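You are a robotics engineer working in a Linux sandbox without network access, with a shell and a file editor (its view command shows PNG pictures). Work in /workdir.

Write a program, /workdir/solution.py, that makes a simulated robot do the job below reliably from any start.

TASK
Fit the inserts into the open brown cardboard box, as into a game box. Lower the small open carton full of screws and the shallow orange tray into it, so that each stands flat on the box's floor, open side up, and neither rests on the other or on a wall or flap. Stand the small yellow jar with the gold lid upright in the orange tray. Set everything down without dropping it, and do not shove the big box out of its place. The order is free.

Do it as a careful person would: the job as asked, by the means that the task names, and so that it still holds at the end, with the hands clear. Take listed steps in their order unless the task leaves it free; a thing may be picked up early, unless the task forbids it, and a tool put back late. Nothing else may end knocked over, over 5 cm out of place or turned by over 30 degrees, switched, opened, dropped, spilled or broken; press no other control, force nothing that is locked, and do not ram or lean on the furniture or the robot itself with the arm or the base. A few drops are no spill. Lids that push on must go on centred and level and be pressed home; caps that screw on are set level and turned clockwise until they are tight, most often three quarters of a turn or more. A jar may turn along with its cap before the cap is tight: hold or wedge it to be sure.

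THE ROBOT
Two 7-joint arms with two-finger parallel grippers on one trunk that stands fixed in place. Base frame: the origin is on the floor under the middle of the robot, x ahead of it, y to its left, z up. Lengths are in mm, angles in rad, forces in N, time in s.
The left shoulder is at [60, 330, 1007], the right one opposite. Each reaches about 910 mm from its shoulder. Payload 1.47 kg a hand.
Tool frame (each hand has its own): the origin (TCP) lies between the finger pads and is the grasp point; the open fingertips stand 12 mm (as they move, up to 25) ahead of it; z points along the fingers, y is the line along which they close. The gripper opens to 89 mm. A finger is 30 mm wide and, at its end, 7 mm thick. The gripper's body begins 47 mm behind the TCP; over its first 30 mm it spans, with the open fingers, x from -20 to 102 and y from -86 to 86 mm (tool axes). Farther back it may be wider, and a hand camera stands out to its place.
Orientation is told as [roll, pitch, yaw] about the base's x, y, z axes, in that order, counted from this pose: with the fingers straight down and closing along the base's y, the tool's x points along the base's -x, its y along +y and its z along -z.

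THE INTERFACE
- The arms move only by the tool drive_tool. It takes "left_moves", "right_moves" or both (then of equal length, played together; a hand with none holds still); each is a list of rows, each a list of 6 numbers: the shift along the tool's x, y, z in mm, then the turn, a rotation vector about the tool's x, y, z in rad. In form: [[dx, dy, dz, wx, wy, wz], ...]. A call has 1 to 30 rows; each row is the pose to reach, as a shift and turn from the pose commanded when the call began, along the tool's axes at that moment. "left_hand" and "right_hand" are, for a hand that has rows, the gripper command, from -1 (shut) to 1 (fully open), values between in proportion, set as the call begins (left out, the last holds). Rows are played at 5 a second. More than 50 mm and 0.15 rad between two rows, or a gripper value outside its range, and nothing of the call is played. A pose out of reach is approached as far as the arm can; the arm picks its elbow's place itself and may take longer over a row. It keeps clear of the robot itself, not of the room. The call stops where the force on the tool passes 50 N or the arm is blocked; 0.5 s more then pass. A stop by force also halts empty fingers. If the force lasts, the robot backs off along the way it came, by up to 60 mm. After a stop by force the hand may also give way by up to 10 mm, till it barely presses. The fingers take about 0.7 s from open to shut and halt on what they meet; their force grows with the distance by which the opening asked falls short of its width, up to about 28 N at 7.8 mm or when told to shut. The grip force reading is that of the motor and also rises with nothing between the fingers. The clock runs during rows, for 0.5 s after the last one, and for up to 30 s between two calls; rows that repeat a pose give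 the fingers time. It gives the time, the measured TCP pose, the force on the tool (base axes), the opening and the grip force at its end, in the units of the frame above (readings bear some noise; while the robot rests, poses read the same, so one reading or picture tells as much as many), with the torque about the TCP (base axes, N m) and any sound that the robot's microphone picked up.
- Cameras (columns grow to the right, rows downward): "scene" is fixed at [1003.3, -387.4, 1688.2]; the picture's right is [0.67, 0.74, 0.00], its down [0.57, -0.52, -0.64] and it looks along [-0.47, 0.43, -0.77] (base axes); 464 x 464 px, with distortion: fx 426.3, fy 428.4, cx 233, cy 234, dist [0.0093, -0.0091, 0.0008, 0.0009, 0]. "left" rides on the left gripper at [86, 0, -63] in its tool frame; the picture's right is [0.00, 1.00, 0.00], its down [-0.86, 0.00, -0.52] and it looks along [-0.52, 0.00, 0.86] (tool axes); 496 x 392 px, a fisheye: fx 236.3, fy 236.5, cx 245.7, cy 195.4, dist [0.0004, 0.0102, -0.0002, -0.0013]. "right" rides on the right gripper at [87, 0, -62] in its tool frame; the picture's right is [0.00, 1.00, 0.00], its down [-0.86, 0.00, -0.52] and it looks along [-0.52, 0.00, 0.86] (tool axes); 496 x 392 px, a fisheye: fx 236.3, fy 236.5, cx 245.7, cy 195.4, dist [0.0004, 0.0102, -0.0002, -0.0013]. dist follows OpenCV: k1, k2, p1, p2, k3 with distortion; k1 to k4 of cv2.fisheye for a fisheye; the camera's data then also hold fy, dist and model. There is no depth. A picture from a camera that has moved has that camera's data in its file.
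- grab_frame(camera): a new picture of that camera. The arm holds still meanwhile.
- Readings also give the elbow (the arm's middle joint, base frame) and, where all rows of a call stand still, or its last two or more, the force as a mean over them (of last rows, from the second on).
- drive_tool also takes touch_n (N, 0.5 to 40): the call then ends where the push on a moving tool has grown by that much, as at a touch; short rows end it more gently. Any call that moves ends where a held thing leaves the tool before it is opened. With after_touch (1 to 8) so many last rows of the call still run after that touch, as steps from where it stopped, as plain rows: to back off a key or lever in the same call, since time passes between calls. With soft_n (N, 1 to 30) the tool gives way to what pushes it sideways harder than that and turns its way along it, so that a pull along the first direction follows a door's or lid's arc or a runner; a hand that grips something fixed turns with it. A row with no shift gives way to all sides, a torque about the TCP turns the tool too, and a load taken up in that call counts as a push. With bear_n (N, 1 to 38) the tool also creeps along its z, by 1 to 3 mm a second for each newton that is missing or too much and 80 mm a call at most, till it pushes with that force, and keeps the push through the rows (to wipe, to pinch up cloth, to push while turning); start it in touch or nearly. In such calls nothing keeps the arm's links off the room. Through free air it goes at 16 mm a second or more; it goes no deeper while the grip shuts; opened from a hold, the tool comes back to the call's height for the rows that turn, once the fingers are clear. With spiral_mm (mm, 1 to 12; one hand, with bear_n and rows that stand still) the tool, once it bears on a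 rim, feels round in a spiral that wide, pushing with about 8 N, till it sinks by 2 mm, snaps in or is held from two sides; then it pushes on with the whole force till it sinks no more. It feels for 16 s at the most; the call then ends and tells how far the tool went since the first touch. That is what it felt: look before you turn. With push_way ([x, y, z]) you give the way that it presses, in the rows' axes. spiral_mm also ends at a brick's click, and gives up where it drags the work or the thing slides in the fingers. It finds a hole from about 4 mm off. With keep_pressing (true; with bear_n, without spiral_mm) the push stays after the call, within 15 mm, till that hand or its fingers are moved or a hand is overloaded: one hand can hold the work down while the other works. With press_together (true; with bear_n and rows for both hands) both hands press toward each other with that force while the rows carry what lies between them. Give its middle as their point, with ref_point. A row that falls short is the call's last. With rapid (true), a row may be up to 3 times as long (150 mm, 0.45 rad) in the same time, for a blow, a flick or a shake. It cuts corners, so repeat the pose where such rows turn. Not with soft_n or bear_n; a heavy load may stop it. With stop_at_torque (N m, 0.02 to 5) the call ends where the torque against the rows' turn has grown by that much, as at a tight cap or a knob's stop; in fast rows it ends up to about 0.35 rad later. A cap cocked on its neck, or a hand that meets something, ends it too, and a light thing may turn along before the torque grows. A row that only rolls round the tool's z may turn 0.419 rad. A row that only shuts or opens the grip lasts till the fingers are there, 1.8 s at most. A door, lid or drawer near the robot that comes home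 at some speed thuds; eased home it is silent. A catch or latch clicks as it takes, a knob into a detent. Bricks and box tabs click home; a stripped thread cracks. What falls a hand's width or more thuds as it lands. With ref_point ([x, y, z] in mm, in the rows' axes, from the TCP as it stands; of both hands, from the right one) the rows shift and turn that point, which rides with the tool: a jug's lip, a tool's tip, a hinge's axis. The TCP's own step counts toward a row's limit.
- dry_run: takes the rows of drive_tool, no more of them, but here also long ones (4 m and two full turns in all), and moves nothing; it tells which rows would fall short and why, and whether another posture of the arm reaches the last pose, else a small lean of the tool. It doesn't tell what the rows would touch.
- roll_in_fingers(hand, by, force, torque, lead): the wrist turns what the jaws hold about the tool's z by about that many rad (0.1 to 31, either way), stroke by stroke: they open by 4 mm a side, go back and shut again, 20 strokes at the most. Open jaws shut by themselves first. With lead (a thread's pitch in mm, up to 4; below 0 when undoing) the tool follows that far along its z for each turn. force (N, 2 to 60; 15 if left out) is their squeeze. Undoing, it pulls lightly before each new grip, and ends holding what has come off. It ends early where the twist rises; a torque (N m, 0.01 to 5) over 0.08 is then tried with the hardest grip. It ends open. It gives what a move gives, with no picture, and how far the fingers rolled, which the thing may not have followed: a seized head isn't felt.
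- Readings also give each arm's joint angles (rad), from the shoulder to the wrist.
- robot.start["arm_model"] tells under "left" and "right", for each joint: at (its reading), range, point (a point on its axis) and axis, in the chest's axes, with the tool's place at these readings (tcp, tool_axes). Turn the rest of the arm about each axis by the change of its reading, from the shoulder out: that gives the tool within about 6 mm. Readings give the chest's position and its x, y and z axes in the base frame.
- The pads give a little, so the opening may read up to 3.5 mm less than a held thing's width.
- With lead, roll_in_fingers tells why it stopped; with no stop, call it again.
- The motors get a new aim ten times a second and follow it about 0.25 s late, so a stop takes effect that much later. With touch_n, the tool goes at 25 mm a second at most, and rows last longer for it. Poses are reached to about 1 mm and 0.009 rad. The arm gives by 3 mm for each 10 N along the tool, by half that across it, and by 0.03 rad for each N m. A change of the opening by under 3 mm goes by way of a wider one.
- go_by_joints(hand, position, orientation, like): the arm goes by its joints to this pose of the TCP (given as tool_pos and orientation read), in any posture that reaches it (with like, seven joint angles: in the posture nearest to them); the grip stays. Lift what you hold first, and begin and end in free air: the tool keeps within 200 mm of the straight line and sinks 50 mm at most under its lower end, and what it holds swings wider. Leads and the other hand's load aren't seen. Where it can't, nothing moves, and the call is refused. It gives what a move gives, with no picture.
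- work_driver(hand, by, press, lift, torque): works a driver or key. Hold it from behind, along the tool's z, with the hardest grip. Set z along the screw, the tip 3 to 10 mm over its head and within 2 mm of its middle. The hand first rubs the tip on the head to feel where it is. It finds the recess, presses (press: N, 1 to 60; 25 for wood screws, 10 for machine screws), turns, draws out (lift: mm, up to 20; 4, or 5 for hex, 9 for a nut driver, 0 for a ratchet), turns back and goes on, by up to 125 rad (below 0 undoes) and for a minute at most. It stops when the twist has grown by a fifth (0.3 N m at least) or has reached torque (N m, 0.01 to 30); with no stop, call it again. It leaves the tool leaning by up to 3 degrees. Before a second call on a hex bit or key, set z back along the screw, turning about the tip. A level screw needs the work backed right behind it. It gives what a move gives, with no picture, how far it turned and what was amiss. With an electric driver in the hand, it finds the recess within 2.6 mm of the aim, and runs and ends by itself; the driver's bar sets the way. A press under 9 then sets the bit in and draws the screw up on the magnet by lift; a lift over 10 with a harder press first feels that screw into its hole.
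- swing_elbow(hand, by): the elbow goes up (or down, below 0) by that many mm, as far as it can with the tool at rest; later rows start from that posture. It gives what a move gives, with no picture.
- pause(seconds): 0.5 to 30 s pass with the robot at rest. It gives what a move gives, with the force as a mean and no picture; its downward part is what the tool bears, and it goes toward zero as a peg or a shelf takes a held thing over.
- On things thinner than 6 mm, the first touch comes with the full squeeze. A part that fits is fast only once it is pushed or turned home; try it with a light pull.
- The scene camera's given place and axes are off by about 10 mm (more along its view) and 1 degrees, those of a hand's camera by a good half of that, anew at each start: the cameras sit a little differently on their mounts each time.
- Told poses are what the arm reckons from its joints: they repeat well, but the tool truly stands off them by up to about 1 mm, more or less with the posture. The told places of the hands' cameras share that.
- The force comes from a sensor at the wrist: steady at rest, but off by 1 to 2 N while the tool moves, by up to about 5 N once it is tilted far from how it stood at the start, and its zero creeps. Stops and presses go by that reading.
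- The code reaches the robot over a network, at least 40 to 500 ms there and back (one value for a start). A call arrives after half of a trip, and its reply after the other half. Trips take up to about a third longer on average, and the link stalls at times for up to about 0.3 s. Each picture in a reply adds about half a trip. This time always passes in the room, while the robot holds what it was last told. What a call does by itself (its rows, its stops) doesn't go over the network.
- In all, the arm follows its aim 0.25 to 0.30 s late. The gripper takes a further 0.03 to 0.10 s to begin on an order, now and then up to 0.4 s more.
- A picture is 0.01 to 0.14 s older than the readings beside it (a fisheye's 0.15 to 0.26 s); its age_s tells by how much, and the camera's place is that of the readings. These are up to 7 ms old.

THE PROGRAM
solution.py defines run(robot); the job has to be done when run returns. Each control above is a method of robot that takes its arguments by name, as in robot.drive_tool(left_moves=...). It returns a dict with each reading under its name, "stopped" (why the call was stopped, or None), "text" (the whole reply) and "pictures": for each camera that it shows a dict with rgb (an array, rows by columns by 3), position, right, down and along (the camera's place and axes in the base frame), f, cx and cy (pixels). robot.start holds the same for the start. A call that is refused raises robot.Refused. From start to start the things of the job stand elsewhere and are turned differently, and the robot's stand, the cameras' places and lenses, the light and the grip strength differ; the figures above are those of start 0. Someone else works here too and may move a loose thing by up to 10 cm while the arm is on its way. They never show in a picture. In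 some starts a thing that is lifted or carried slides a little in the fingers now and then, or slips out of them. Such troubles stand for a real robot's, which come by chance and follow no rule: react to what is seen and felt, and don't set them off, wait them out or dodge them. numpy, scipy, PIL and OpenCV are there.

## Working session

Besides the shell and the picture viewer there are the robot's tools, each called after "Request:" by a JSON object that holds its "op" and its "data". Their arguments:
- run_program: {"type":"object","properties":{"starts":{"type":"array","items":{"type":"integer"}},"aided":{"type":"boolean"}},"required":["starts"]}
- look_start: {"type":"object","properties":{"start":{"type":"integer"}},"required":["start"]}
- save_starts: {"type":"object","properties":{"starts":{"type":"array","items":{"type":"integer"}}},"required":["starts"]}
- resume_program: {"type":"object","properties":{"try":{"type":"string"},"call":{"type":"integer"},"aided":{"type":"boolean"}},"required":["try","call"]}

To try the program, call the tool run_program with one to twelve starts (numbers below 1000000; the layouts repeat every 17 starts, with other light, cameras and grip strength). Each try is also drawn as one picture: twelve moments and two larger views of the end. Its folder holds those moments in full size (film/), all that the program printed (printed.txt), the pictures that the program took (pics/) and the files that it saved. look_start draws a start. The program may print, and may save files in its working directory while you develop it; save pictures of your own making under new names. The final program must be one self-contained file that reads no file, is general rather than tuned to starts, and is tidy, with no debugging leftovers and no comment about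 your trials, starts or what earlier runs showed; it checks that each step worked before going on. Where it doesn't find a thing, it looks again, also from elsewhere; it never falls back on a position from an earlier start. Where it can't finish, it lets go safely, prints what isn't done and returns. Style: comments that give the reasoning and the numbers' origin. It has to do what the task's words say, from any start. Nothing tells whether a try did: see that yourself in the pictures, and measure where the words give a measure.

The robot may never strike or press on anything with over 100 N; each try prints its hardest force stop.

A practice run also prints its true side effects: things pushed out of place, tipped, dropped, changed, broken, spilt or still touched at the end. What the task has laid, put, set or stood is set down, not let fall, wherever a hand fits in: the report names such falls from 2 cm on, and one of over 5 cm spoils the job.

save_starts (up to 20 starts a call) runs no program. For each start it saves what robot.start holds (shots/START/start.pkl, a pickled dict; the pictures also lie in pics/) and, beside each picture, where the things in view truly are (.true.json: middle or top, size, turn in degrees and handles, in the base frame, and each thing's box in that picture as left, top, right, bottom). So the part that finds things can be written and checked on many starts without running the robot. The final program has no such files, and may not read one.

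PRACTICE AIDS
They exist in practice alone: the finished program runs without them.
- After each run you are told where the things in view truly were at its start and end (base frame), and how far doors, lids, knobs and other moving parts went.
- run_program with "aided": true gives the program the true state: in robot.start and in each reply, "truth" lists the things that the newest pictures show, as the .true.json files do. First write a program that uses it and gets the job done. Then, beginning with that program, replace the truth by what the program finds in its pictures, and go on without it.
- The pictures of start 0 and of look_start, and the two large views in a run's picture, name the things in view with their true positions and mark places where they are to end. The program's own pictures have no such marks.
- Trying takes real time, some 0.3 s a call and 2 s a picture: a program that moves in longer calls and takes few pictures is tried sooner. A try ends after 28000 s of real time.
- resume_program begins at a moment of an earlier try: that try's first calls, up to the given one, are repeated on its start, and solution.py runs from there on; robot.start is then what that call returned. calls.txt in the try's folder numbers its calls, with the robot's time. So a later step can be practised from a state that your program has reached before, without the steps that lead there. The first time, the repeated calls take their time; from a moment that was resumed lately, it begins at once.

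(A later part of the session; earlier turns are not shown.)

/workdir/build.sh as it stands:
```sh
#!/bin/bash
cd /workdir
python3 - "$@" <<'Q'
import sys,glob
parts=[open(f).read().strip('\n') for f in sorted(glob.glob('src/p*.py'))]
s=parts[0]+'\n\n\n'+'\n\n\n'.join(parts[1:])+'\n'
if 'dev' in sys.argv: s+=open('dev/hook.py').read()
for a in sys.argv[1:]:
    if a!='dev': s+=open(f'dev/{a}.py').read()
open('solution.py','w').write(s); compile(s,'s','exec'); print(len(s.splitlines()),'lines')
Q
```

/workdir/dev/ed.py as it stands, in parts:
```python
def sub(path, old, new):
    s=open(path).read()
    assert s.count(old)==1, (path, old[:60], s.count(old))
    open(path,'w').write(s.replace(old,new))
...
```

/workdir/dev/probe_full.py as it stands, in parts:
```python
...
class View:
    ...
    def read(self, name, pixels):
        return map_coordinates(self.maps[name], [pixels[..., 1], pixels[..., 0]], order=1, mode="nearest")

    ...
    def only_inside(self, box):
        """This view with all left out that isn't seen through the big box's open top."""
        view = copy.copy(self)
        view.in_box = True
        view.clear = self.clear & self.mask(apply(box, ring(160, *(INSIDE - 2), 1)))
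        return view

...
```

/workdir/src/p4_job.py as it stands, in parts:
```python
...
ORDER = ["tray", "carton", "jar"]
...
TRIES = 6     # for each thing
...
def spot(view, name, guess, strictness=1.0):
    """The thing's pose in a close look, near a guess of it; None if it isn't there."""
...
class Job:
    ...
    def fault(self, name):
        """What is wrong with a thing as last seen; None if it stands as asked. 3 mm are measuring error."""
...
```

```bash
cd /workdir && cat src/p4_job.py
```

```text
# ---------------------------------------------------------------- the job

# The tray goes in first, since the jar needs it and the carton is then set beside it.
ORDER = ["tray", "carton", "jar"]

# How each thing is taken: the TCP's height over its foot, the places (x, y) of its middle in tool
# axes, the openings before and after, and the range of openings read while it is held.
# The tray is nearly as wide as the open jaws, so one long wall is pinched; the heavy carton is
# straddled at its middle, with the fingertips 4 mm over the bulge in its walls, off which they
# would ride up. Both sit a little toward the camera, which needs the room in the box.
Grip = namedtuple("Grip", "height places approach release widths")
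GRIPS = {
    "tray": Grip(31, [(x, y) for x in (12, 30, 45) for y in (41, -41)], 30, 16, (1.2, 7)),
    "carton": Grip(49, [(4, 0), (14, 0)], 89, 78, (58, 77)),
    "jar": Grip(58, [(0, 0)], 70, 55, (37, 48)),
}
CARTON_WALL = Grip(61, [(0, 33), (0, -33)], 30, 16, (0.5, 9))   # a pinch of the 15 mm that stand over the screws
HOVER = 70    # the fingertips then pass 35 mm over the tallest thing, the jar
TOUCH = 3     # just over the force sensor's error in motion
TRIES = 6     # for each thing

# The least share of agreeing edges and the least colour score with which a close look is believed.
CONVINCING = {"tray": (0.6, 0.5), "carton": (0.5, 0.45), "jar": (0.62, 0.15), "box": (0.62, 0.35)}
# The shares of those that are asked from the hover and from the grasp: the nearer the camera,
# the more the fingers hide and the less well the plain forms match.
AT_HOVER, AT_GRASP = (0.85, 0.85), (0.55, 0.25)


def base_in_box(name):
    return FLOOR + (TRAY_FLOOR[0] if name == "jar" else 0)


def apart(first, second):
    return np.linalg.norm((first - second)[:2, 3])


def turned(first, second):
    return abs(wrap(yaw_of(first) - yaw_of(second)))


def spot(view, name, guess, strictness=1.0):
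    """The thing's pose in a close look, near a guess of it; None if it isn't there."""
    for pose, *scores in search(view, name, guess):
        if np.all(scores > np.multiply(strictness, CONVINCING[name])):
            # Each form looks the same after half a turn; keep the heading that the guess had.
            return pose @ level(0, 0, 0, np.pi * (turned(pose, guess) > np.pi / 2))
    return None


class Job:
    """What is known of the bench, and the steps that fill the box."""

    def __init__(self, robot):
        self.robot = robot
        self.arms = [Arm(robot, "right"), Arm(robot, "left")]
        self.arm = self.arms[0]   # the one at work; the other is parked
        self.surveys = []
        self.box = None
        self.outside = {}         # poses of the things on the bench
        self.inside = {}          # poses of the things in the box
        self.taken = set()        # things that have been gripped, and so may be in the box
        self.unsettled = set()    # those of them that the hand hasn't set down since
        self.doubted = []         # poses that a closer look didn't bear out
        self.blocked = []         # grasps at which the hand met something

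    def use(self, arm):
        if arm is not self.arm:
            self.arm.park()
            self.arm = arm

    def use_nearer(self, pose):
        self.use(min(self.arms, key=lambda arm: arm.polar(pose[:3, 3])[1]))

    # ------------------------------------------------------------ looking

    def survey(self):
        """Calibrate both cameras, look over the bench and find the box."""
        for arm in self.arms:   # the hands start close together, and the arms don't avoid each other
            arm.park()
        for arm in self.arms:
            self.use(arm)
            arm.calibrate()
            self.surveys.append(arm.look())
        self.box = self.find("box")
        self.outside = {name: pose for name in ORDER for pose in self.likeliest(self.surveys, name)[:1]}

    def views_of_bench(self):
        """The surveys at hand first; then, as long as more are asked for, new ones from elsewhere."""
        yield self.surveys
        for lookout in LOOKOUTS:
            for arm in sorted(self.arms, key=lambda arm: arm is not self.arm):
                self.use(arm)
                arm.travel(arm.lookout(*lookout), opening=89)
                yield [arm.look()]
        self.arm.park()
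        scene = View(self.robot.grab_frame(camera="scene")["pictures"]["scene"])
        scene.sort_colours(scene.wood_colour())
        yield [scene]

    def likeliest(self, views, name):
        """The two best guesses at a thing's pose from these views of the whole bench."""
        def may_stand(place):
            # Within an arm's reach, and beside the box rather than among the tall things at the bench's back.
            return min(arm.lean(place + 40 * UP) for arm in self.arms) < 0.55 and (
                name == "box" or 0 < beyond(self.box, FORMS["box"][0], place) < 560)

        # Far off, a thing is a few pixels wide and much else looks like it.
        found = [(support * colour * min(1, 550 / np.linalg.norm(pose[:3, 3] - view.eye)), pose)
                 for view in views for pose, support, colour in search(view, name)
                 if support * colour > 0.15 and may_stand(pose[:3, 3])]
        return [pose for _, pose in sorted(found, key=lambda item: -item[0])[:2]]

    def guesses(self, name):
        """Poses that are worth a close look, the likeliest first."""
        if name in self.outside:
            yield self.outside.pop(name)
        for views in self.views_of_bench():
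            yield from self.likeliest(views, name)

    def find(self, name):
        """The pose of the box, or of a thing on the bench, as seen from right above it."""
        for guess in self.guesses(name):
            for _ in range(3):
                self.use_nearer(guess)
                try:
                    self.arm.travel(self.viewpoint(name, guess), opening=89)
                except Trouble:
                    break
                pose = spot(self.arm.look(), name, guess)
                if pose is None or any(apart(pose, old) < 25 for old in self.doubted):
                    break
                if apart(pose, guess) < 15:   # seen in the same place from two viewpoints
                    return pose
                guess = pose
        self.doubted.clear()
        raise Trouble(f"the {name} is nowhere to be seen")

    def viewpoint(self, name, pose):
        """From where a thing is looked at: over its grasp, or for the box with all its rim in view."""
        if name == "box":
            crosswise = np.pi + wrap(2 * (yaw_of(pose) - np.pi / 2)) / 2
            return pointing_down(*pose[:2, 3], RIM + 110, crosswise)
        tool = self.choose_grasp(name, pose, GRIPS[name])[0]
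        return raised(tool, HIGH - tool[2, 3])

    def views_into_box(self, held=None):
        """Views of the box's inside, from one place after another; each measures the box anew.

        held is the name of a thing in the hand and its pose in tool axes.
        """
        # A thing that hangs to one side of the fingers is held aside of the box's middle, so as to hide less.
        aside = held[1][1, 3] if held else 0
        shifts = [0, aside, 25 if held else 0], [-30, 1.5 * aside, -20], [-10, 60, -10], [-10, -60, -10], [20, 0, -30]
        elsewhere, made_out = None, False
        for shift in shifts:
            self.arm.travel(self.viewpoint("box", self.box) @ pose_of(shift), 25, None if held else 89)
            view = self.arm.look()
            if held:
                view.hide(apply(self.arm.tool @ held[1], form_points(held[0])))
            box, support, _ = settle(view, "box", self.box, 6, 0.02)
            if support < 0.53 or apart(box, self.box) > 6:
                # It has been moved, or too little of it shows: believe only what two views agree on.
                # Part of the rim also fits a box that is turned by a quarter.
                box, before = spot(view, "box", self.box), elsewhere
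                elsewhere = box
                if box is None or before is None or apart(box, before) > 5 or turned(box, self.box) > 0.8:
                    continue
            self.inside = {name: box @ inv(self.box) @ pose for name, pose in self.inside.items()}
            self.box, made_out = box, True
            yield view.only_inside(box)
        if not made_out:
            raise Trouble("the box can't be made out")

    def inspect(self):
        """With an empty hand, see what stands in the box; what should be there gets more looks."""
        seen = set()
        for view in self.views_into_box():
            for name in reversed(ORDER):   # the taller things hide parts of the tray
                if name in self.taken - seen:
                    pose = spot(view, name, self.inside.get(name, raised(self.box, base_in_box(name) - BENCH)))
                    if pose is not None:
                        self.inside[name] = pose
                        seen.add(name)
                if name in seen:
                    view.hide(apply(self.inside[name], form_points(name)))
            if seen == set(self.inside):
                break
        self.inside = {name: self.inside[name] for name in seen}

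    def fault(self, name):
        """What is wrong with a thing as last seen; None if it stands as asked. 3 mm are measuring error."""
        if name not in self.inside:
            return f"the {name} isn't seen standing in the box"
        foot, tray = apply(self.inside[name], foot_points(name)), self.inside.get("tray")
        if name == "jar" and (tray is None or beyond(tray, TRAY_FLOOR, foot).max() > 3):
            return "the jar isn't standing in the tray"
        if beyond(self.box, (0, *INSIDE, 0), foot).max() > 3:
            return f"the {name} leans on a wall"
        if name == "carton" and tray is not None and beyond(tray, widest("tray"), foot).min() < -3:
            return "the carton rests on the tray"
        if name in self.unsettled:
            return f"the {name} fell into the box and hasn't been set down"
        return None

    # ------------------------------------------------------------ planning

    def room_for(self, points, name):
        """The least level distance from these points to the box and to the things other than name."""
        points = points[points[:, 2] < RIM + 8]
        if name in self.inside:
            gaps = [-beyond(self.box, (0, *INSIDE, 0), points)]
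        else:   # the flaps hang outward from the rim down to half its height
            _, (waist, *bulge, _), top = FORMS["box"]
            gaps = [beyond(self.box, top, points) - np.interp(points[:, 2] - BENCH, [waist, top[0]], [bulge[0] - top[1], 0])]
        for other, pose in {**self.outside, **self.inside}.items():
            if other != name:
                gaps.append(beyond(pose, widest(other), points[points[:, 2] < top_of(other, pose) + 3]))
        return np.concatenate(gaps).min()

    def awkwardness(self, tool):
        """A cost, weighed like mm of room, for a wrist near its limit, a long turn and a far or cramped reach."""
        wrist = self.arm.wrist_turn(tool)
        swing = abs(wrist - self.arm.wrist_turn(self.arm.tool))
        # The open hand needs 150 mm from the shoulder's axis to get past its housing.
        reach = 100 * self.arm.lean(tool[:3, 3]) + 2 * max(160 - self.arm.polar(tool[:3, 3])[1], 0)
        return 100 * (abs(wrap(wrist)) < 0.35) + abs(wrist - np.pi) + 1.5 * swing + reach

    def choose_grasp(self, name, pose, grip):
        """The roomiest grasp: the tool's pose, the thing's pose in tool axes and the room left."""
        hand, options = hand_points(grip.approach), []
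        for spin in np.arange(0, 2 * np.pi - 0.01, np.pi / 8 if name == "jar" else np.pi):
            for x, y in grip.places:
                hold = pose_of([x, y, grip.height], DOWN)
                tool = pose @ level(0, 0, 0, spin) @ inv(hold)
                room = self.room_for(apply(tool, hand), name)
                blocked = any(apart(tool, old) < 10 and turned(tool, old) < 0.3 for old in self.blocked)
                # With the tray on the hand's outer side, it goes to this arm's own end of the box.
                cost = self.awkwardness(tool) + 0.5 * x + 0.15 * self.arm.sign * y + 40 * blocked
                options.append((min(room, 25) + 4 * min(room - 8, 0) - cost, tool, hold, room))
        return max(options, key=lambda option: option[0])[1:]

    def choose_slot(self, name, hold):
        """Where the tool sets a held thing down level with the most room on all sides, and that room.

        The hand has to go in with it. The tray stands across one end, 13 mm from the wall; that leaves
        just enough for the open hand round the carton beside it and for the hand over the jar in it.
        """
        shifts = grid([-65, 65] if name == "tray" else np.arange(-90, 90.1, 1.5), np.arange(-60, 60.1, 1.5), [0])
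        options = []
        for spin in np.arange(4) * np.pi / 2:
            thing = level(0, 0, base_in_box(name) - BENCH, spin)
            foot = apply(thing, foot_points(name))
            hand = apply(thing @ inv(hold), hand_points(GRIPS[name].release))
            points = np.vstack([foot, hand[hand[:, 2] < RIM - BENCH + 5]])
            gaps = [*(INSIDE - (points.max(0) + shifts)[:, :2]).T, *(INSIDE + (points.min(0) + shifts)[:, :2]).T]
            for other, pose in self.inside.items():
                pose = inv(self.box) @ pose
                if (name, other) == ("jar", "tray"):
                    gaps.append(-beyond(pose, TRAY_FLOOR, foot + shifts[:, None]).max(1))
                else:
                    low = points[points[:, 2] < top_of(other, pose)]
                    low = cv2.convexHull(low[:, :2].astype(np.float32))[:, 0]
                    low = spaced(np.c_[low, np.zeros(len(low))], 40)[0]
                    gaps.append(beyond(pose, widest(other), low + shifts[:, None]).min(1))
            # A soft minimum, so that the wider gaps are shared out evenly too.
            roominess = -4 * np.log(np.exp(-np.array(gaps) / 4).sum(0))
            best = roominess.argmax()
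            tool = self.box @ pose_of(shifts[best]) @ thing @ inv(hold)
            options.append((roominess[best] - 0.3 * self.awkwardness(tool), tool, np.min(gaps, 0)[best]))
        return max(options, key=lambda option: option[0])[1:]

    # ------------------------------------------------------------ moving things

    def see_again(self, name, pose, strictness):
        """Make sure from where the hand is that the thing still stands at this pose; gives its pose."""
        view = self.arm.look()
        known = self.inside if name in self.inside else self.outside
        seen = spot(view.only_inside(self.box) if name in self.inside else view, name, pose, strictness)
        if seen is None:
            self.doubted.append(pose)
            raise Trouble("it isn't seen where it was")
        known[name] = seen
        if apart(seen, pose) > 9:   # the play that the open fingers have round the carton
            raise Trouble("it has been moved")
        return seen

    def take_hold(self, name, grip):
        """Shut the fingers on a thing; gives the tool's pose and the thing's pose in tool axes."""
        arm, pose = self.arm, {**self.outside, **self.inside}[name]
        tool, hold, room = self.choose_grasp(name, pose, grip)
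        if room < 0:
            raise Trouble("there is no room for the hand beside it")
        arm.travel(raised(tool, CARRY - tool[2, 3]), opening=grip.approach)
        arm.go(raised(tool, HOVER), 20, touch_n=TOUCH)
        seen = self.see_again(name, pose, AT_HOVER)
        if name == "jar":   # it is round, so its heading means nothing
            seen = level(*seen[:3, 3], yaw_of(pose))
        tool = seen @ inv(pose) @ tool
        touched = arm.go(raised(tool, HOVER - 5), touch_n=TOUCH) or arm.go(tool, 10, touch_n=TOUCH)
        self.see_again(name, seen, AT_GRASP)   # it may have been moved even now
        if touched and arm.place[2] > tool[2, 3] + 3:
            self.blocked.append(tool)
            raise Trouble("the hand met something on its way down")
        try:
            arm.grip(0)
            if not grip.widths[0] < arm.width < grip.widths[1]:
                raise Trouble("the fingers didn't shut on it as they should")
        except Trouble:
            arm.grip(grip.approach)   # what is badly held is let go before the hand rises
            raise
        arm.least_width = grip.widths[0]
        self.taken.add(name)
        self.unsettled.add(name)
        self.inside.pop(name, None)
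        return tool, hold

    def lower(self, tool):
        """Lower the held thing to this pose of the tool; gives how far over it a touch was felt, or None."""
        arm = self.arm
        arm.travel(raised(tool, CARRY - tool[2, 3]), 25)
        # The last 15 mm go slowly, since the arm stops a quarter of a second late.
        if arm.go(raised(tool, 15), 10, touch_n=TOUCH) or arm.go(raised(tool, -10), 2, touch_n=TOUCH):
            return arm.place[2] - tool[2, 3]
        return None

    def release(self, name, grip):
        self.arm.grip(grip.release)
        self.unsettled.discard(name)
        self.arm.rise(CARRY, 15)

    def free_carton(self):
        """If the open hand can't get round the carton, draw it along the bench into the open by one wall."""
        pose = self.outside["carton"]
        room = self.choose_grasp("carton", pose, GRIPS["carton"])[2]
        if room < 5 or any(apart(pose, tool) < 25 for tool in self.blocked):
            tool, hold = self.take_hold("carton", CARTON_WALL)
            try:   # the open hand stands out 51 mm from the carton's wall
                self.arm.go(tool @ pose_of([0, -51 * np.sign(hold[1, 3]), 0]), 5)
            finally:
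                self.release("carton", CARTON_WALL)
            self.outside["carton"] = self.find("carton")

    def put_in(self, name, hold):
        """Set the held thing down in its place in the box."""
        for _ in range(3):
            next(self.views_into_box((name, hold)))
            tool, room = self.choose_slot(name, hold)
            if room < 2:
                raise Trouble("there is no room for it in the box")
            early = self.lower(tool)
            # A thing that has slid in the fingers lands a little early; on the tray's rim it would be 19 mm.
            if early is not None and early < 14:
                self.outside.pop(name, None)
                self.inside[name] = tool @ hold
                self.release(name, GRIPS[name])
                return
        raise Trouble("it doesn't go in as it is held")

    def insert(self, name):
        """Bring one thing into its place in the box, or else back to where it was."""
        if name not in self.inside:
            self.outside[name] = self.find(name)
            if name == "carton":
                self.free_carton()
        origin, hold = self.take_hold(name, GRIPS[name])
        try:
            self.arm.go(raised(origin, 20), 8)   # gently, while the fingers take up the weight
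            self.put_in(name, hold)
        finally:
            if self.arm.holding:
                self.lower(origin)
                self.release(name, GRIPS[name])

    def next_thing(self, tries):
        """The first thing that isn't in its place yet and may be tried; None if there is none."""
        # The jar needs the tray in its place, and the tray can't be lifted with the jar in it.
        barred = {"jar": self.fault("tray"), "tray": not self.fault("jar")}
        return next((name for name in ORDER if self.fault(name) and tries[name] < TRIES and not barred.get(name)), None)

    def work(self):
        self.survey()
        tries = dict.fromkeys(ORDER, 0)
        while name := self.next_thing(tries):
            tries[name] += 1
            try:
                self.insert(name)
            except Trouble as trouble:
                if self.arm.holding:
                    raise
                print(f"{name}: {trouble}")
                self.arm.rise(CARRY, 15)
            if name in self.taken:
                self.inspect()

    def clear_hands(self):
        """Set down what may still be held on whatever is under it, and draw the hand back."""
        arm = self.arm
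        if arm.holding:
            arm.go(pointing_down(*arm.place[:2], BENCH + 25, yaw_of(arm.tool)), 3, touch_n=TOUCH)
            arm.grip(min(arm.width + 12, 89))
        arm.park()


def run(robot):
    job = Job(robot)
    for step in (job.work, job.clear_hands):
        try:
            step()
        except (Trouble, robot.Refused) as trouble:
            print(f"Giving up: {trouble}")
    faults = list(filter(None, map(job.fault, ORDER)))
    print("Not done: " + "; ".join(faults) if faults else "Done: carton and tray stand in the box, the jar in the tray.")
```

```bash
cd /workdir && cat dev/ed.py && cat dev/drop.py && cat dev/hook.py && cat dev/sum.py && ls runs | tail -5
```

```text
def sub(path, old, new):
    s=open(path).read()
    assert s.count(old)==1, (path, old[:60], s.count(old))
    open(path,'w').write(s.replace(old,new))
H,V,A,J=['/workdir/src/'+n for n in ('p1_head.py','p2_vision.py','p3_arm.py','p4_job.py')]

# DEV: injected slip-outs
import os, re
CASES = [(n, w) for w in ("low", "high", "inbox", "overbox") for n in ("tray", "carton", "jar")]
m = re.search(r"start(\d+)", os.getcwd())
CASE = CASES[int(m.group(1)) % 12] if m else CASES[int.from_bytes(os.urandom(2), "big") % 12]
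print("INJECT", CASE, os.getcwd())
DONE = []
def _drop(arm):
    DONE.append(1)
    lw = arm.least_width
    arm.least_width = 0
    arm.play([arm.tool] * 3, min(89, arm.width + 12))
    arm.play([arm.tool] * 4, 0)
    arm.least_width = lw
    arm.play([arm.tool])
_put_in, _lower = Job.put_in, Job.lower
def put_in2(self, name, hold):
    if not DONE and name == CASE[0]:
        if CASE[1] == "low":
            self.arm.go(raised(self.arm.tool, 25), 8); _drop(self.arm)
        if CASE[1] == "high":
            self.arm.rise(CARRY); _drop(self.arm)
    self.now = name
    _put_in(self, name, hold)
def lower2(self, tool):
    if not DONE and self.now == CASE[0]:
        self.arm.travel(raised(tool, CARRY - tool[2, 3]), 25)
        if CASE[1] == "inbox":
            self.arm.go(raised(tool, 70), 10)
        _drop(self.arm)
    return _lower(self, tool)
Job.put_in, Job.lower = put_in2, lower2


# DEV HOOK
import pickle, sys, traceback
LOG = []
_run, _look, _spot, _picture, _play = run, Arm.look, spot, Arm.picture, Arm.play
def _caller():
    return "/".join(f.name for f in traceback.extract_stack()[-6:-2] if not f.name.startswith("_") and f.name not in ("run", "work", "<module>"))
def picture2(self):
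    r = self.robot.grab_frame(camera=self.side)
    LOG.append(dict(tag=_caller(), side=self.side, tool=self.tool, width=self.width, mount=self.mount, told=self.told_mount, wood=self.wood,
                    pic=r["pictures"][self.side], truth=r.get("truth"), time=self.reply["time"], spots=[], force=self.reading("wrist_force")))
    return r["pictures"][self.side]
def spot2(view, name, guess, *a):
    pose = _spot(view, name, guess, *a)
    LOG[-1]["spots"].append((name, guess, pose))
    return pose
MOVES = []
EXTRA = []
def play2(self, poses, opening=None, **options):
    try:
        return _play(self, poses, opening, **options)
    finally:
        MOVES.append((self.reply["time"], self.side, poses[-1][:3, 3].round(1), self.place, self.width, self.reading("wrist_force"), self.reply["stopped"], _caller()))
        EXTRA.append((self.reading("joint angles"), self.reading("elbow"), self.reply["text"]))
Arm.picture, spot, Arm.play = picture2, spot2, play2
_release = Job.release
def release2(self, name, grip):
    self.arm.picture()
    _release(self, name, grip)
Job.release = release2
def run(robot):
    try:
        _run(robot)
    finally:
        pickle.dump((LOG, MOVES), open("log.pkl", "wb"))
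        pickle.dump(EXTRA, open("extra.pkl", "wb"))
exec(open('/workdir/dev/d2.py').read())
for run in sorted(sum((glob.glob(f'/workdir/runs/{a}_start*') for a in sys.argv[1:]),[])):
    L,M=load(run); last={}; out=[]; err={}
    for i,e in enumerate(L):
        T=truths(e)
        for n in ('tray','carton','jar','box'):
            if n not in T: continue
            held=n!="box" and (T[n][2,3]>865 or (e["tag"].endswith("put_in") and apart(T[n],e["tool"])<{"tray":50,"carton":25,"jar":12}[n] and abs(e["width"]-{"tray":3,"carton":72,"jar":44}[n])<9))
            if held:
                h=inv(e['tool'])@apply(T[n],middle_of(n)).tolist().__add__([1]); out.append(f"{n[0]}H{h[:3].round().astype(int)}t{T[n+'_tilt']:.0f}"); last.pop(n,None); continue
            if n in last and apart(last[n],T[n])>2.5: out.append(f"MOVED {n} pic{i} {e['tag'][-14:]} z{e['tool'][2,3]:.0f} {last[n][:2,3].round()}->{T[n][:2,3].round()} {np.degrees(wrap(yaw_of(T[n])-yaw_of(last[n]))):.0f}")
            last[n]=T[n]
        for n,g,p in e['spots']:
            if p is None: out.append(f'None:{n}@{i}')
            elif n in T: err[n]=max(err.get(n,0),round(float(apart(p,T[n])),1))
    td=[f"{place[2]-goal[2]-10:.1f}/{F[2]:.0f}N" for t,side,goal,place,w,F,stop,tag in M if stop]
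    print(run[-11:],*out,'err',*err.values(),'touch',*td)
020_start151
020_start152
020_start153
020_start154
020_start163
```

```bash
cd /workdir && python3 - <<'Q'
exec(open('dev/ed.py').read())
sub(J,'''        known = self.inside if name in self.inside else self.outside
        seen = spot(view.only_inside(self.box) if name in self.inside else view, name, pose, strictness)
''','''        view.in_box = name in self.inside
        known = self.inside if view.in_box else self.outside
        seen = spot(view, name, pose, strictness)
''')
sub(J,'''        if name in self.unsettled:
            return f"the {name} fell into the box and hasn't been set down"
''','')
sub(J,'''        """The first thing that isn't in its place yet and may be tried; None if there is none."""
        # The jar needs the tray in its place, and the tray can't be lifted with the jar in it.
        barred = {"jar": self.fault("tray"), "tray": not self.fault("jar")}
        return next((name for name in ORDER if self.fault(name) and tries[name] < TRIES and not barred.get(name)), None)
''','''        """The first thing that isn't in its place yet and may be tried; None if there is none.

        One that has slipped into the box is set down anew, since it may lie in the others' way.
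        """
        # The jar needs the tray in its place, and the tray can't be lifted with the jar in it.
        barred = {"jar": self.fault("tray"), "tray": not self.fault("jar")}
        wanted = [name for name in ORDER if self.fault(name) or name in self.unsettled]
        return next((name for name in wanted if tries[name] < TRIES and not barred.get(name)), None)
''')
sub(J,'''print(f"{name}: {trouble}")''','''print(f"Trouble with the {name}: {trouble}")''')
Q
./build.sh dev drop; python3 -c "
for s in (162,165,174,177,175,176): print(s, s%12)"
```

```text
1224 lines
162 6
165 9
174 6
177 9
175 7
176 8
```

Request:
{"op": "run_program", "data": {"starts": [162,165,174,177,175,178], "aided": true}}

```text
start 162: the program ran to its end; ended at 281 s after 131 calls; force stops 0; side effects: none; picture: runs/021_start162/film.png
truly, at the start (base frame, mm): box of wood screws middle [236.0, 412.0, 876.0], turned 81.0 degrees; carton top [305.0, 26.0, 856.0], turned -91.0 degrees; orange sponge dish middle [255.0, -278.0, 861.0], turned 125.0 degrees; small wax jar middle [300.0, -460.0, 885.0], turned -90.0 degrees; orange sponge dish top [255.0, -278.0, 853.0], turned 125.0 degrees; open cardboard box middle [302.0, 24.0, 930.0], turned -91.0 degrees; wax jar lid middle [300.0, -460.0, 918.0], turned -90.0 degrees; lamp arm middle [508.0, -233.0, 862.0], turned -89.0 degrees; brass hub cover middle [505.0, -60.0, 877.0], turned -89.0 degrees; nail middle [570.0, 110.0, 932.0], slid to 0.0 (shut 0.0, open 26.0); pine block middle [570.0, 110.0, 885.0], turned -94.0 degrees; knurled brass nut middle [490.0, -470.0, 859.0], turned -90.0 degrees; solid wire splice middle [616.0, -340.0, 854.0], turned -82.0 degrees; red wire's sleeve middle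 [616.0, -340.0, 854.0], slid to 0.0 (shut -45.0, open 45.0)
truly, at the end (base frame, mm): box of wood screws middle [280.0, 52.0, 882.0], turned -1.0 degrees; carton top [305.0, 26.0, 856.0], turned -91.0 degrees; orange sponge dish middle [288.0, -38.0, 867.0], turned 179.0 degrees; small wax jar middle [305.0, -31.0, 895.0], turned 22.0 degrees; orange sponge dish top [288.0, -38.0, 859.0], turned 179.0 degrees; knurled brass nut middle [490.0, -470.0, 859.0], turned -90.0 degrees; brass hub cover middle [500.0, -555.0, 856.0], turned -90.0 degrees; red wire's sleeve middle [616.0, -340.0, 854.0], slid to 0.0 (shut -45.0, open 45.0); solid wire splice middle [616.0, -340.0, 854.0], turned -82.0 degrees; lamp arm middle [508.0, -233.0, 862.0], turned -89.0 degrees; phone middle [560.0, -678.0, 854.0], turned -115.0 degrees; blue wire's sleeve middle [661.0, -350.0, 854.0], slid to 0.0 (shut -45.0, open 45.0); solid wire splice middle [661.0, -350.0, 854.0], turned -95.0 degrees; washer middle [690.0, -460.0, 851.0], turned -90.0 degrees
truly, parts that move: nail slides from 0 (shut) to 26 (open) mm: 0 at the start, 0 to 0 on the way, 0 at the end; red wire's sleeve slides from -45 (shut) to 45 (open) mm: 0 at the start, 0 to 0 on the way, 0 at the end; blue wire's sleeve slides from -45 (shut) to 45 (open) mm: 0 at the start, 0 to 0 on the way, 0 at the end
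INJECT ('tray', 'inbox') /workdir/runs/021_start162
Trouble with the tray: it has been moved
Trouble with the tray: it slipped out of the fingers
Done: carton and tray stand in the box, the jar in the tray.

start 165: the program ran to its end; ended at 292 s after 109 calls; force stops 0; side effects: none; picture: runs/021_start165/film.png
truly, at the start (base frame, mm): box of wood screws middle [644.0, 460.0, 876.0], turned -47.0 degrees; orange sponge dish middle [524.0, -264.0, 861.0], turned 10.0 degrees; small wax jar middle [550.0, -410.0, 885.0], turned -90.0 degrees; orange sponge dish top [524.0, -264.0, 853.0], turned 10.0 degrees; open cardboard box middle [597.0, 48.0, 930.0], turned -90.0 degrees; wax jar lid middle [550.0, -410.0, 918.0], turned -90.0 degrees
truly, at the end (base frame, mm): box of wood screws middle [576.0, 75.0, 882.0], turned 0.0 degrees; carton top [600.0, 50.0, 856.0], turned -90.0 degrees; orange sponge dish middle [586.0, -16.0, 867.0], turned 0.0 degrees; small wax jar middle [600.0, -10.0, 895.0], turned 0.0 degrees; orange sponge dish top [586.0, -16.0, 859.0], turned 0.0 degrees
truly, parts that move: nail slides from 0 (shut) to 26 (open) mm: 0 at the start, 0 to 0 on the way, 0 at the end; red wire's sleeve slides from -45 (shut) to 45 (open) mm: 0 at the start, 0 to 0 on the way, 0 at the end; blue wire's sleeve slides from -45 (shut) to 45 (open) mm: 0 at the start, 0 to 0 on the way, 0 at the end
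INJECT ('tray', 'overbox') /workdir/runs/021_start165
Trouble with the tray: it slipped out of the fingers
Done: carton and tray stand in the box, the jar in the tray.

start 174: the program ran to its end; ended at 305 s after 120 calls; force stops 0; side effects: none; picture: runs/021_start174/film.png
truly, at the start (base frame, mm): box of wood screws middle [683.0, 556.0, 876.0], turned -171.0 degrees; carton top [600.0, 100.0, 856.0], turned -90.0 degrees; orange sponge dish middle [592.0, -235.0, 861.0], turned 153.0 degrees; small wax jar middle [550.0, -360.0, 885.0], turned -90.0 degrees; orange sponge dish top [592.0, -235.0, 853.0], turned 153.0 degrees; open cardboard box middle [597.0, 98.0, 930.0], turned -90.0 degrees; wax jar lid middle [550.0, -360.0, 918.0], turned -90.0 degrees; brass hub cover middle [755.0, 40.0, 877.0], turned -89.0 degrees
truly, at the end (base frame, mm): box of wood screws middle [577.0, 126.0, 882.0], turned 180.0 degrees; carton top [600.0, 100.0, 856.0], turned -90.0 degrees; orange sponge dish middle [619.0, 36.0, 867.0], turned -180.0 degrees; small wax jar middle [601.0, 42.0, 895.0], turned -23.0 degrees; orange sponge dish top [619.0, 36.0, 859.0], turned -180.0 degrees
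truly, parts that move: nail slides from 0 (shut) to 26 (open) mm: 0 at the start, 0 to 0 on the way, 0 at the end; red wire's sleeve slides from -45 (shut) to 45 (open) mm: 0 at the start, 0 to 0 on the way, 0 at the end; blue wire's sleeve slides from -45 (shut) to 45 (open) mm: 0 at the start, 0 to 0 on the way, 0 at the end
INJECT ('tray', 'inbox') /workdir/runs/021_start174
Trouble with the tray: it slipped out of the fingers
Trouble with the tray: it has been moved
Trouble with the tray: there is no room for the hand beside it
Done: carton and tray stand in the box, the jar in the tray.

start 177: the program ran to its end; ended at 280 s after 114 calls; force stops 0; side effects: none; picture: runs/021_start177/film.png
truly, at the start (base frame, mm): box of wood screws middle [630.0, 362.0, 876.0], turned -126.0 degrees; carton top [600.0, 50.0, 856.0], turned -90.0 degrees; orange sponge dish middle [537.0, -314.0, 861.0], turned -3.0 degrees; small wax jar middle [550.0, -410.0, 885.0], turned -90.0 degrees; orange sponge dish top [537.0, -314.0, 853.0], turned -3.0 degrees; open cardboard box middle [597.0, 48.0, 930.0], turned -90.0 degrees; wax jar lid middle [550.0, -410.0, 918.0], turned -90.0 degrees; brass hub cover middle [755.0, -10.0, 877.0], turned -89.0 degrees
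truly, at the end (base frame, mm): box of wood screws middle [578.0, 76.0, 882.0], turned -180.0 degrees; carton top [600.0, 50.0, 856.0], turned -90.0 degrees; orange sponge dish middle [583.0, -14.0, 867.0], turned 0.0 degrees; small wax jar middle [602.0, -7.0, 895.0], turned 1.0 degrees; orange sponge dish top [583.0, -14.0, 859.0], turned 0.0 degrees
truly, parts that move: nail slides from 0 (shut) to 26 (open) mm: 0 at the start, 0 to 0 on the way, 0 at the end; red wire's sleeve slides from -45 (shut) to 45 (open) mm: 0 at the start, 0 to 0 on the way, 0 at the end; blue wire's sleeve slides from -45 (shut) to 45 (open) mm: 0 at the start, 0 to 0 on the way, 0 at the end
INJECT ('tray', 'overbox') /workdir/runs/021_start177
Trouble with the tray: it slipped out of the fingers
Trouble with the tray: there is no room for the hand beside it
Trouble with the tray: there is no room for the hand beside it
Done: carton and tray stand in the box, the jar in the tray.

start 175: the program ran to its end; ended at 250 s after 108 calls; force stops 0; side effects: screw box was dropped, not set down; box of wood screws was let fall 6 cm into its place; picture: runs/021_start175/film.png
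truly, at the start (base frame, mm): box of wood screws middle [589.0, 298.0, 876.0], turned -132.0 degrees; carton top [600.0, 50.0, 856.0], turned -90.0 degrees; orange sponge dish middle [642.0, -257.0, 861.0], turned -81.0 degrees; small wax jar middle [550.0, -410.0, 885.0], turned -90.0 degrees; orange sponge dish top [642.0, -257.0, 853.0], turned -81.0 degrees; open cardboard box middle [597.0, 48.0, 930.0], turned -90.0 degrees; wax jar lid middle [550.0, -410.0, 918.0], turned -90.0 degrees
truly, at the end (base frame, mm): box of wood screws middle [581.0, 75.0, 882.0], turned 180.0 degrees; carton top [600.0, 49.0, 856.0], turned -90.0 degrees; orange sponge dish middle [584.0, -16.0, 867.0], turned 180.0 degrees; small wax jar middle [601.0, -10.0, 895.0], turned 0.0 degrees; orange sponge dish top [584.0, -16.0, 859.0], turned 180.0 degrees
truly, parts that move: nail slides from 0 (shut) to 26 (open) mm: 0 at the start, 0 to 0 on the way, 0 at the end; red wire's sleeve slides from -45 (shut) to 45 (open) mm: 0 at the start, 0 to 0 on the way, 0 at the end; blue wire's sleeve slides from -45 (shut) to 45 (open) mm: 0 at the start, 0 to 0 on the way, 0 at the end
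INJECT ('carton', 'inbox') /workdir/runs/021_start175
Trouble with the carton: it slipped out of the fingers
Done: carton and tray stand in the box, the jar in the tray.

start 178: the program ran to its end; ended at 412 s after 161 calls; force stops 0; side effects: screw box was dropped, not set down; box of wood screws was let fall 18 cm into its place; picture: runs/021_start178/film.png
truly, at the start (base frame, mm): box of wood screws middle [759.0, 401.0, 876.0], turned 126.0 degrees; orange sponge dish middle [518.0, -195.0, 861.0], turned 85.0 degrees; small wax jar middle [550.0, -460.0, 885.0], turned -90.0 degrees; orange sponge dish top [518.0, -195.0, 853.0], turned 85.0 degrees; open cardboard box middle [561.0, 34.0, 930.0], turned 88.0 degrees; wax jar lid middle [550.0, -460.0, 918.0], turned -90.0 degrees
truly, at the end (base frame, mm): orange sponge dish top [543.0, -33.0, 859.0], turned 177.0 degrees
truly, parts that move: nail slides from 0 (shut) to 26 (open) mm: 0 at the start, 0 to 0 on the way, 0 at the end; red wire's sleeve slides from -45 (shut) to 45 (open) mm: 0 at the start, 0 to 0 on the way, 0 at the end; blue wire's sleeve slides from -45 (shut) to 45 (open) mm: 0 at the start, 0 to 0 on the way, 0 at the end
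INJECT ('carton', 'overbox') /workdir/runs/021_start178
Trouble with the carton: it slipped out of the fingers
Done: carton and tray stand in the box, the jar in the tray.
```

View /workdir/runs/021_start178/film.png

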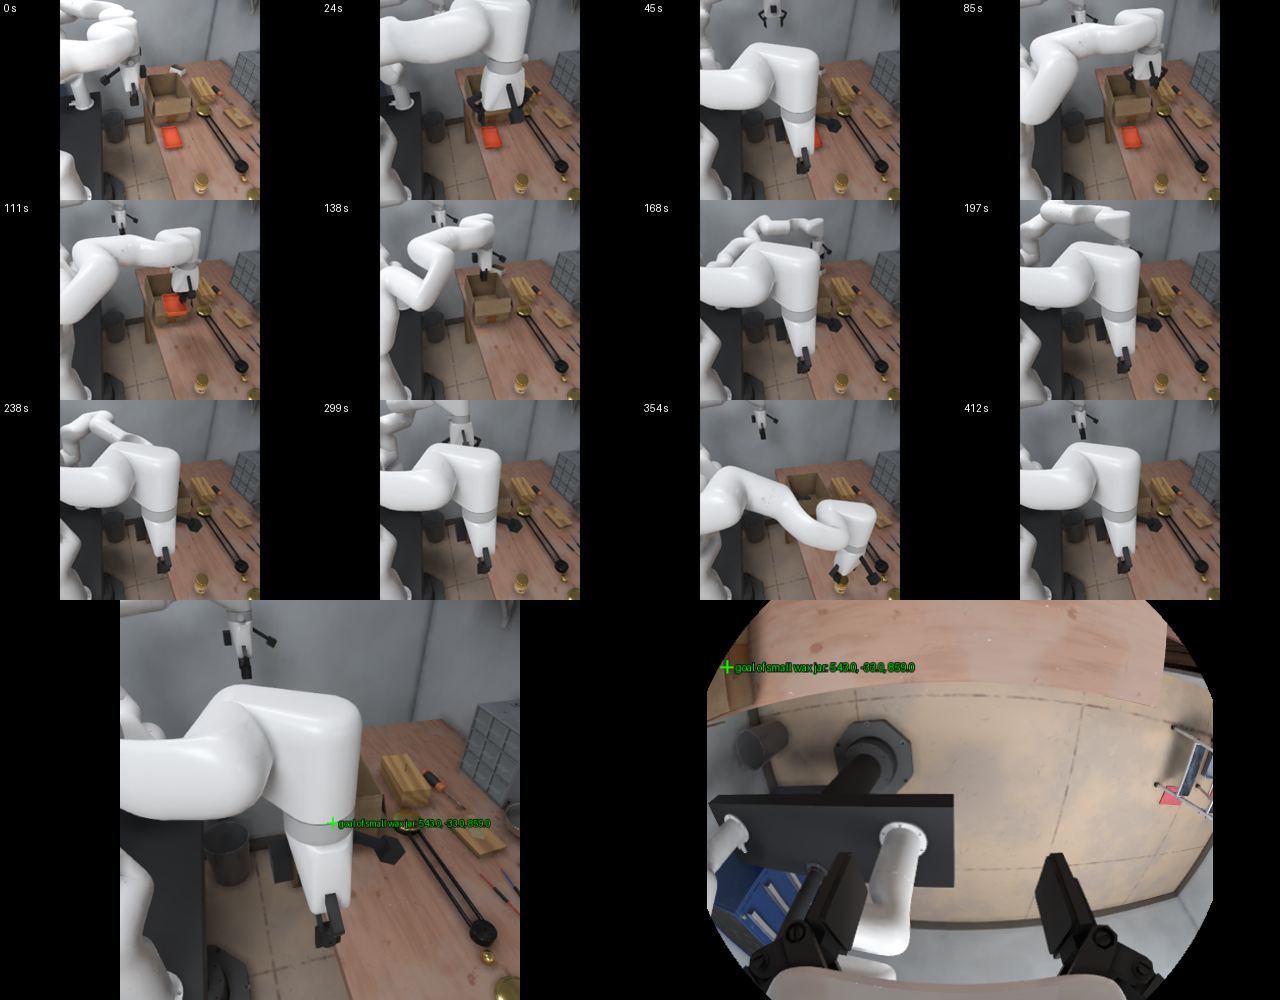

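```bash
cd /workdir && cat dev/ls.py; python3 dev/sum.py 021; python3 dev/ls.py runs/021_start178 | tail -60
```

```text
exec(open('/workdir/dev/d2.py').read())
L,M=load(sys.argv[1]); t0,t1=(float(a) for a in sys.argv[2:4]) if len(sys.argv)>3 else (0,1e9)
ev=[]
for i,e in enumerate(L):
    T=truths(e); s=''
    for n,g,p in e['spots']:
        s+=f' {n}:'+('None' if p is None else f'{p[:2,3].round()}{np.degrees(yaw_of(p)):.0f}')+(f' true{T[n][:3,3].round()}{np.degrees(yaw_of(T[n])):.0f}' if n in T else '')
    ev.append((e['time']+.01,f"   PIC {i} {e['tag'][-28:]}{s}"))
if 'm' in sys.argv:
    for t,side,goal,place,w,F,stop,tag in M: ev.append((t,f"{t:.0f} {side[0]} {tag[-24:]} {place.round()} dz={place[2]-goal[2]:.1f} w={w} F={F.round()} {(stop or '')[:60]}"))
for t,s in sorted(ev):
    if t0<=t<=t1: print(s)
21_start162 MOVED tray pic7 see_again/look z881 [ 255. -278.]->[ 288. -357.] 1 tH[11 40 21]t0 tH[12 40 20]t1 cH[ 3  0 23]t0 jH[ 0  0 23]t0 err 1.5 2.9 1.6 2.1 touch -0.1/0N 0.4/-5N 1.6/0N
21_start165 tH[11 41 21]t3 tH[13 41 20]t4 cH[ 3  0 22]t1 jH[ 1 -1 22]t8 err 1.9 4.1 1.7 2.8 touch -0.1/0N 0.3/-5N 1.0/0N
21_start174 tH[11 41 21]t10 MOVED tray pic11 see_again/look z903 [586.  38.]->[623. 101.] 0 tH[44 41 21]t9 cH[ 4  0 23]t0 jH[ 0  0 22]t14 err 0.9 5.5 1.5 2.0 touch 5.8/1N 0.3/0N 0.4/-5N 2.0/0N
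21_start175 tH[10 41 21]t4 cH[ 5  0 23]t1 cH[ 7  0 23]t0 jH[-2 -1 21]t8 err 1.1 4.7 8.1 2.3 touch 0.0/1N 0.6/-5N 1.0/0N
21_start177 tH[12 41 21]t4 tH[12 41 21]t4 cH[ 4  0 22]t0 jH[ 0 -1 23]t8 err 1.6 4.1 1.8 2.0 touch -0.5/0N 0.3/-4N 1.5/0N
21_start178 tH[14 41 20]t0 cH[ 5  1 23]t1 cH[ 6  0 22]t0 None:jar@26 None:jar@27 None:jar@32 None:jar@33 jH[ 0  0 22]t0 err 1.2 4.1 2.1 1.9 touch 0.1/1N -0.3/-4N 1.2/1NTraceback (most recent call last):
  File "/workdir/dev/ls.py", line 2, in <module>
    L,M=load(sys.argv[1]); t0,t1=(float(a) for a in sys.argv[2:4]) if len(sys.argv)>3 else (0,1e9)
        ~~~~^^^^^^^^^^^^^
  File "<string>", line 16, in load
IndexError: list index out of range
```

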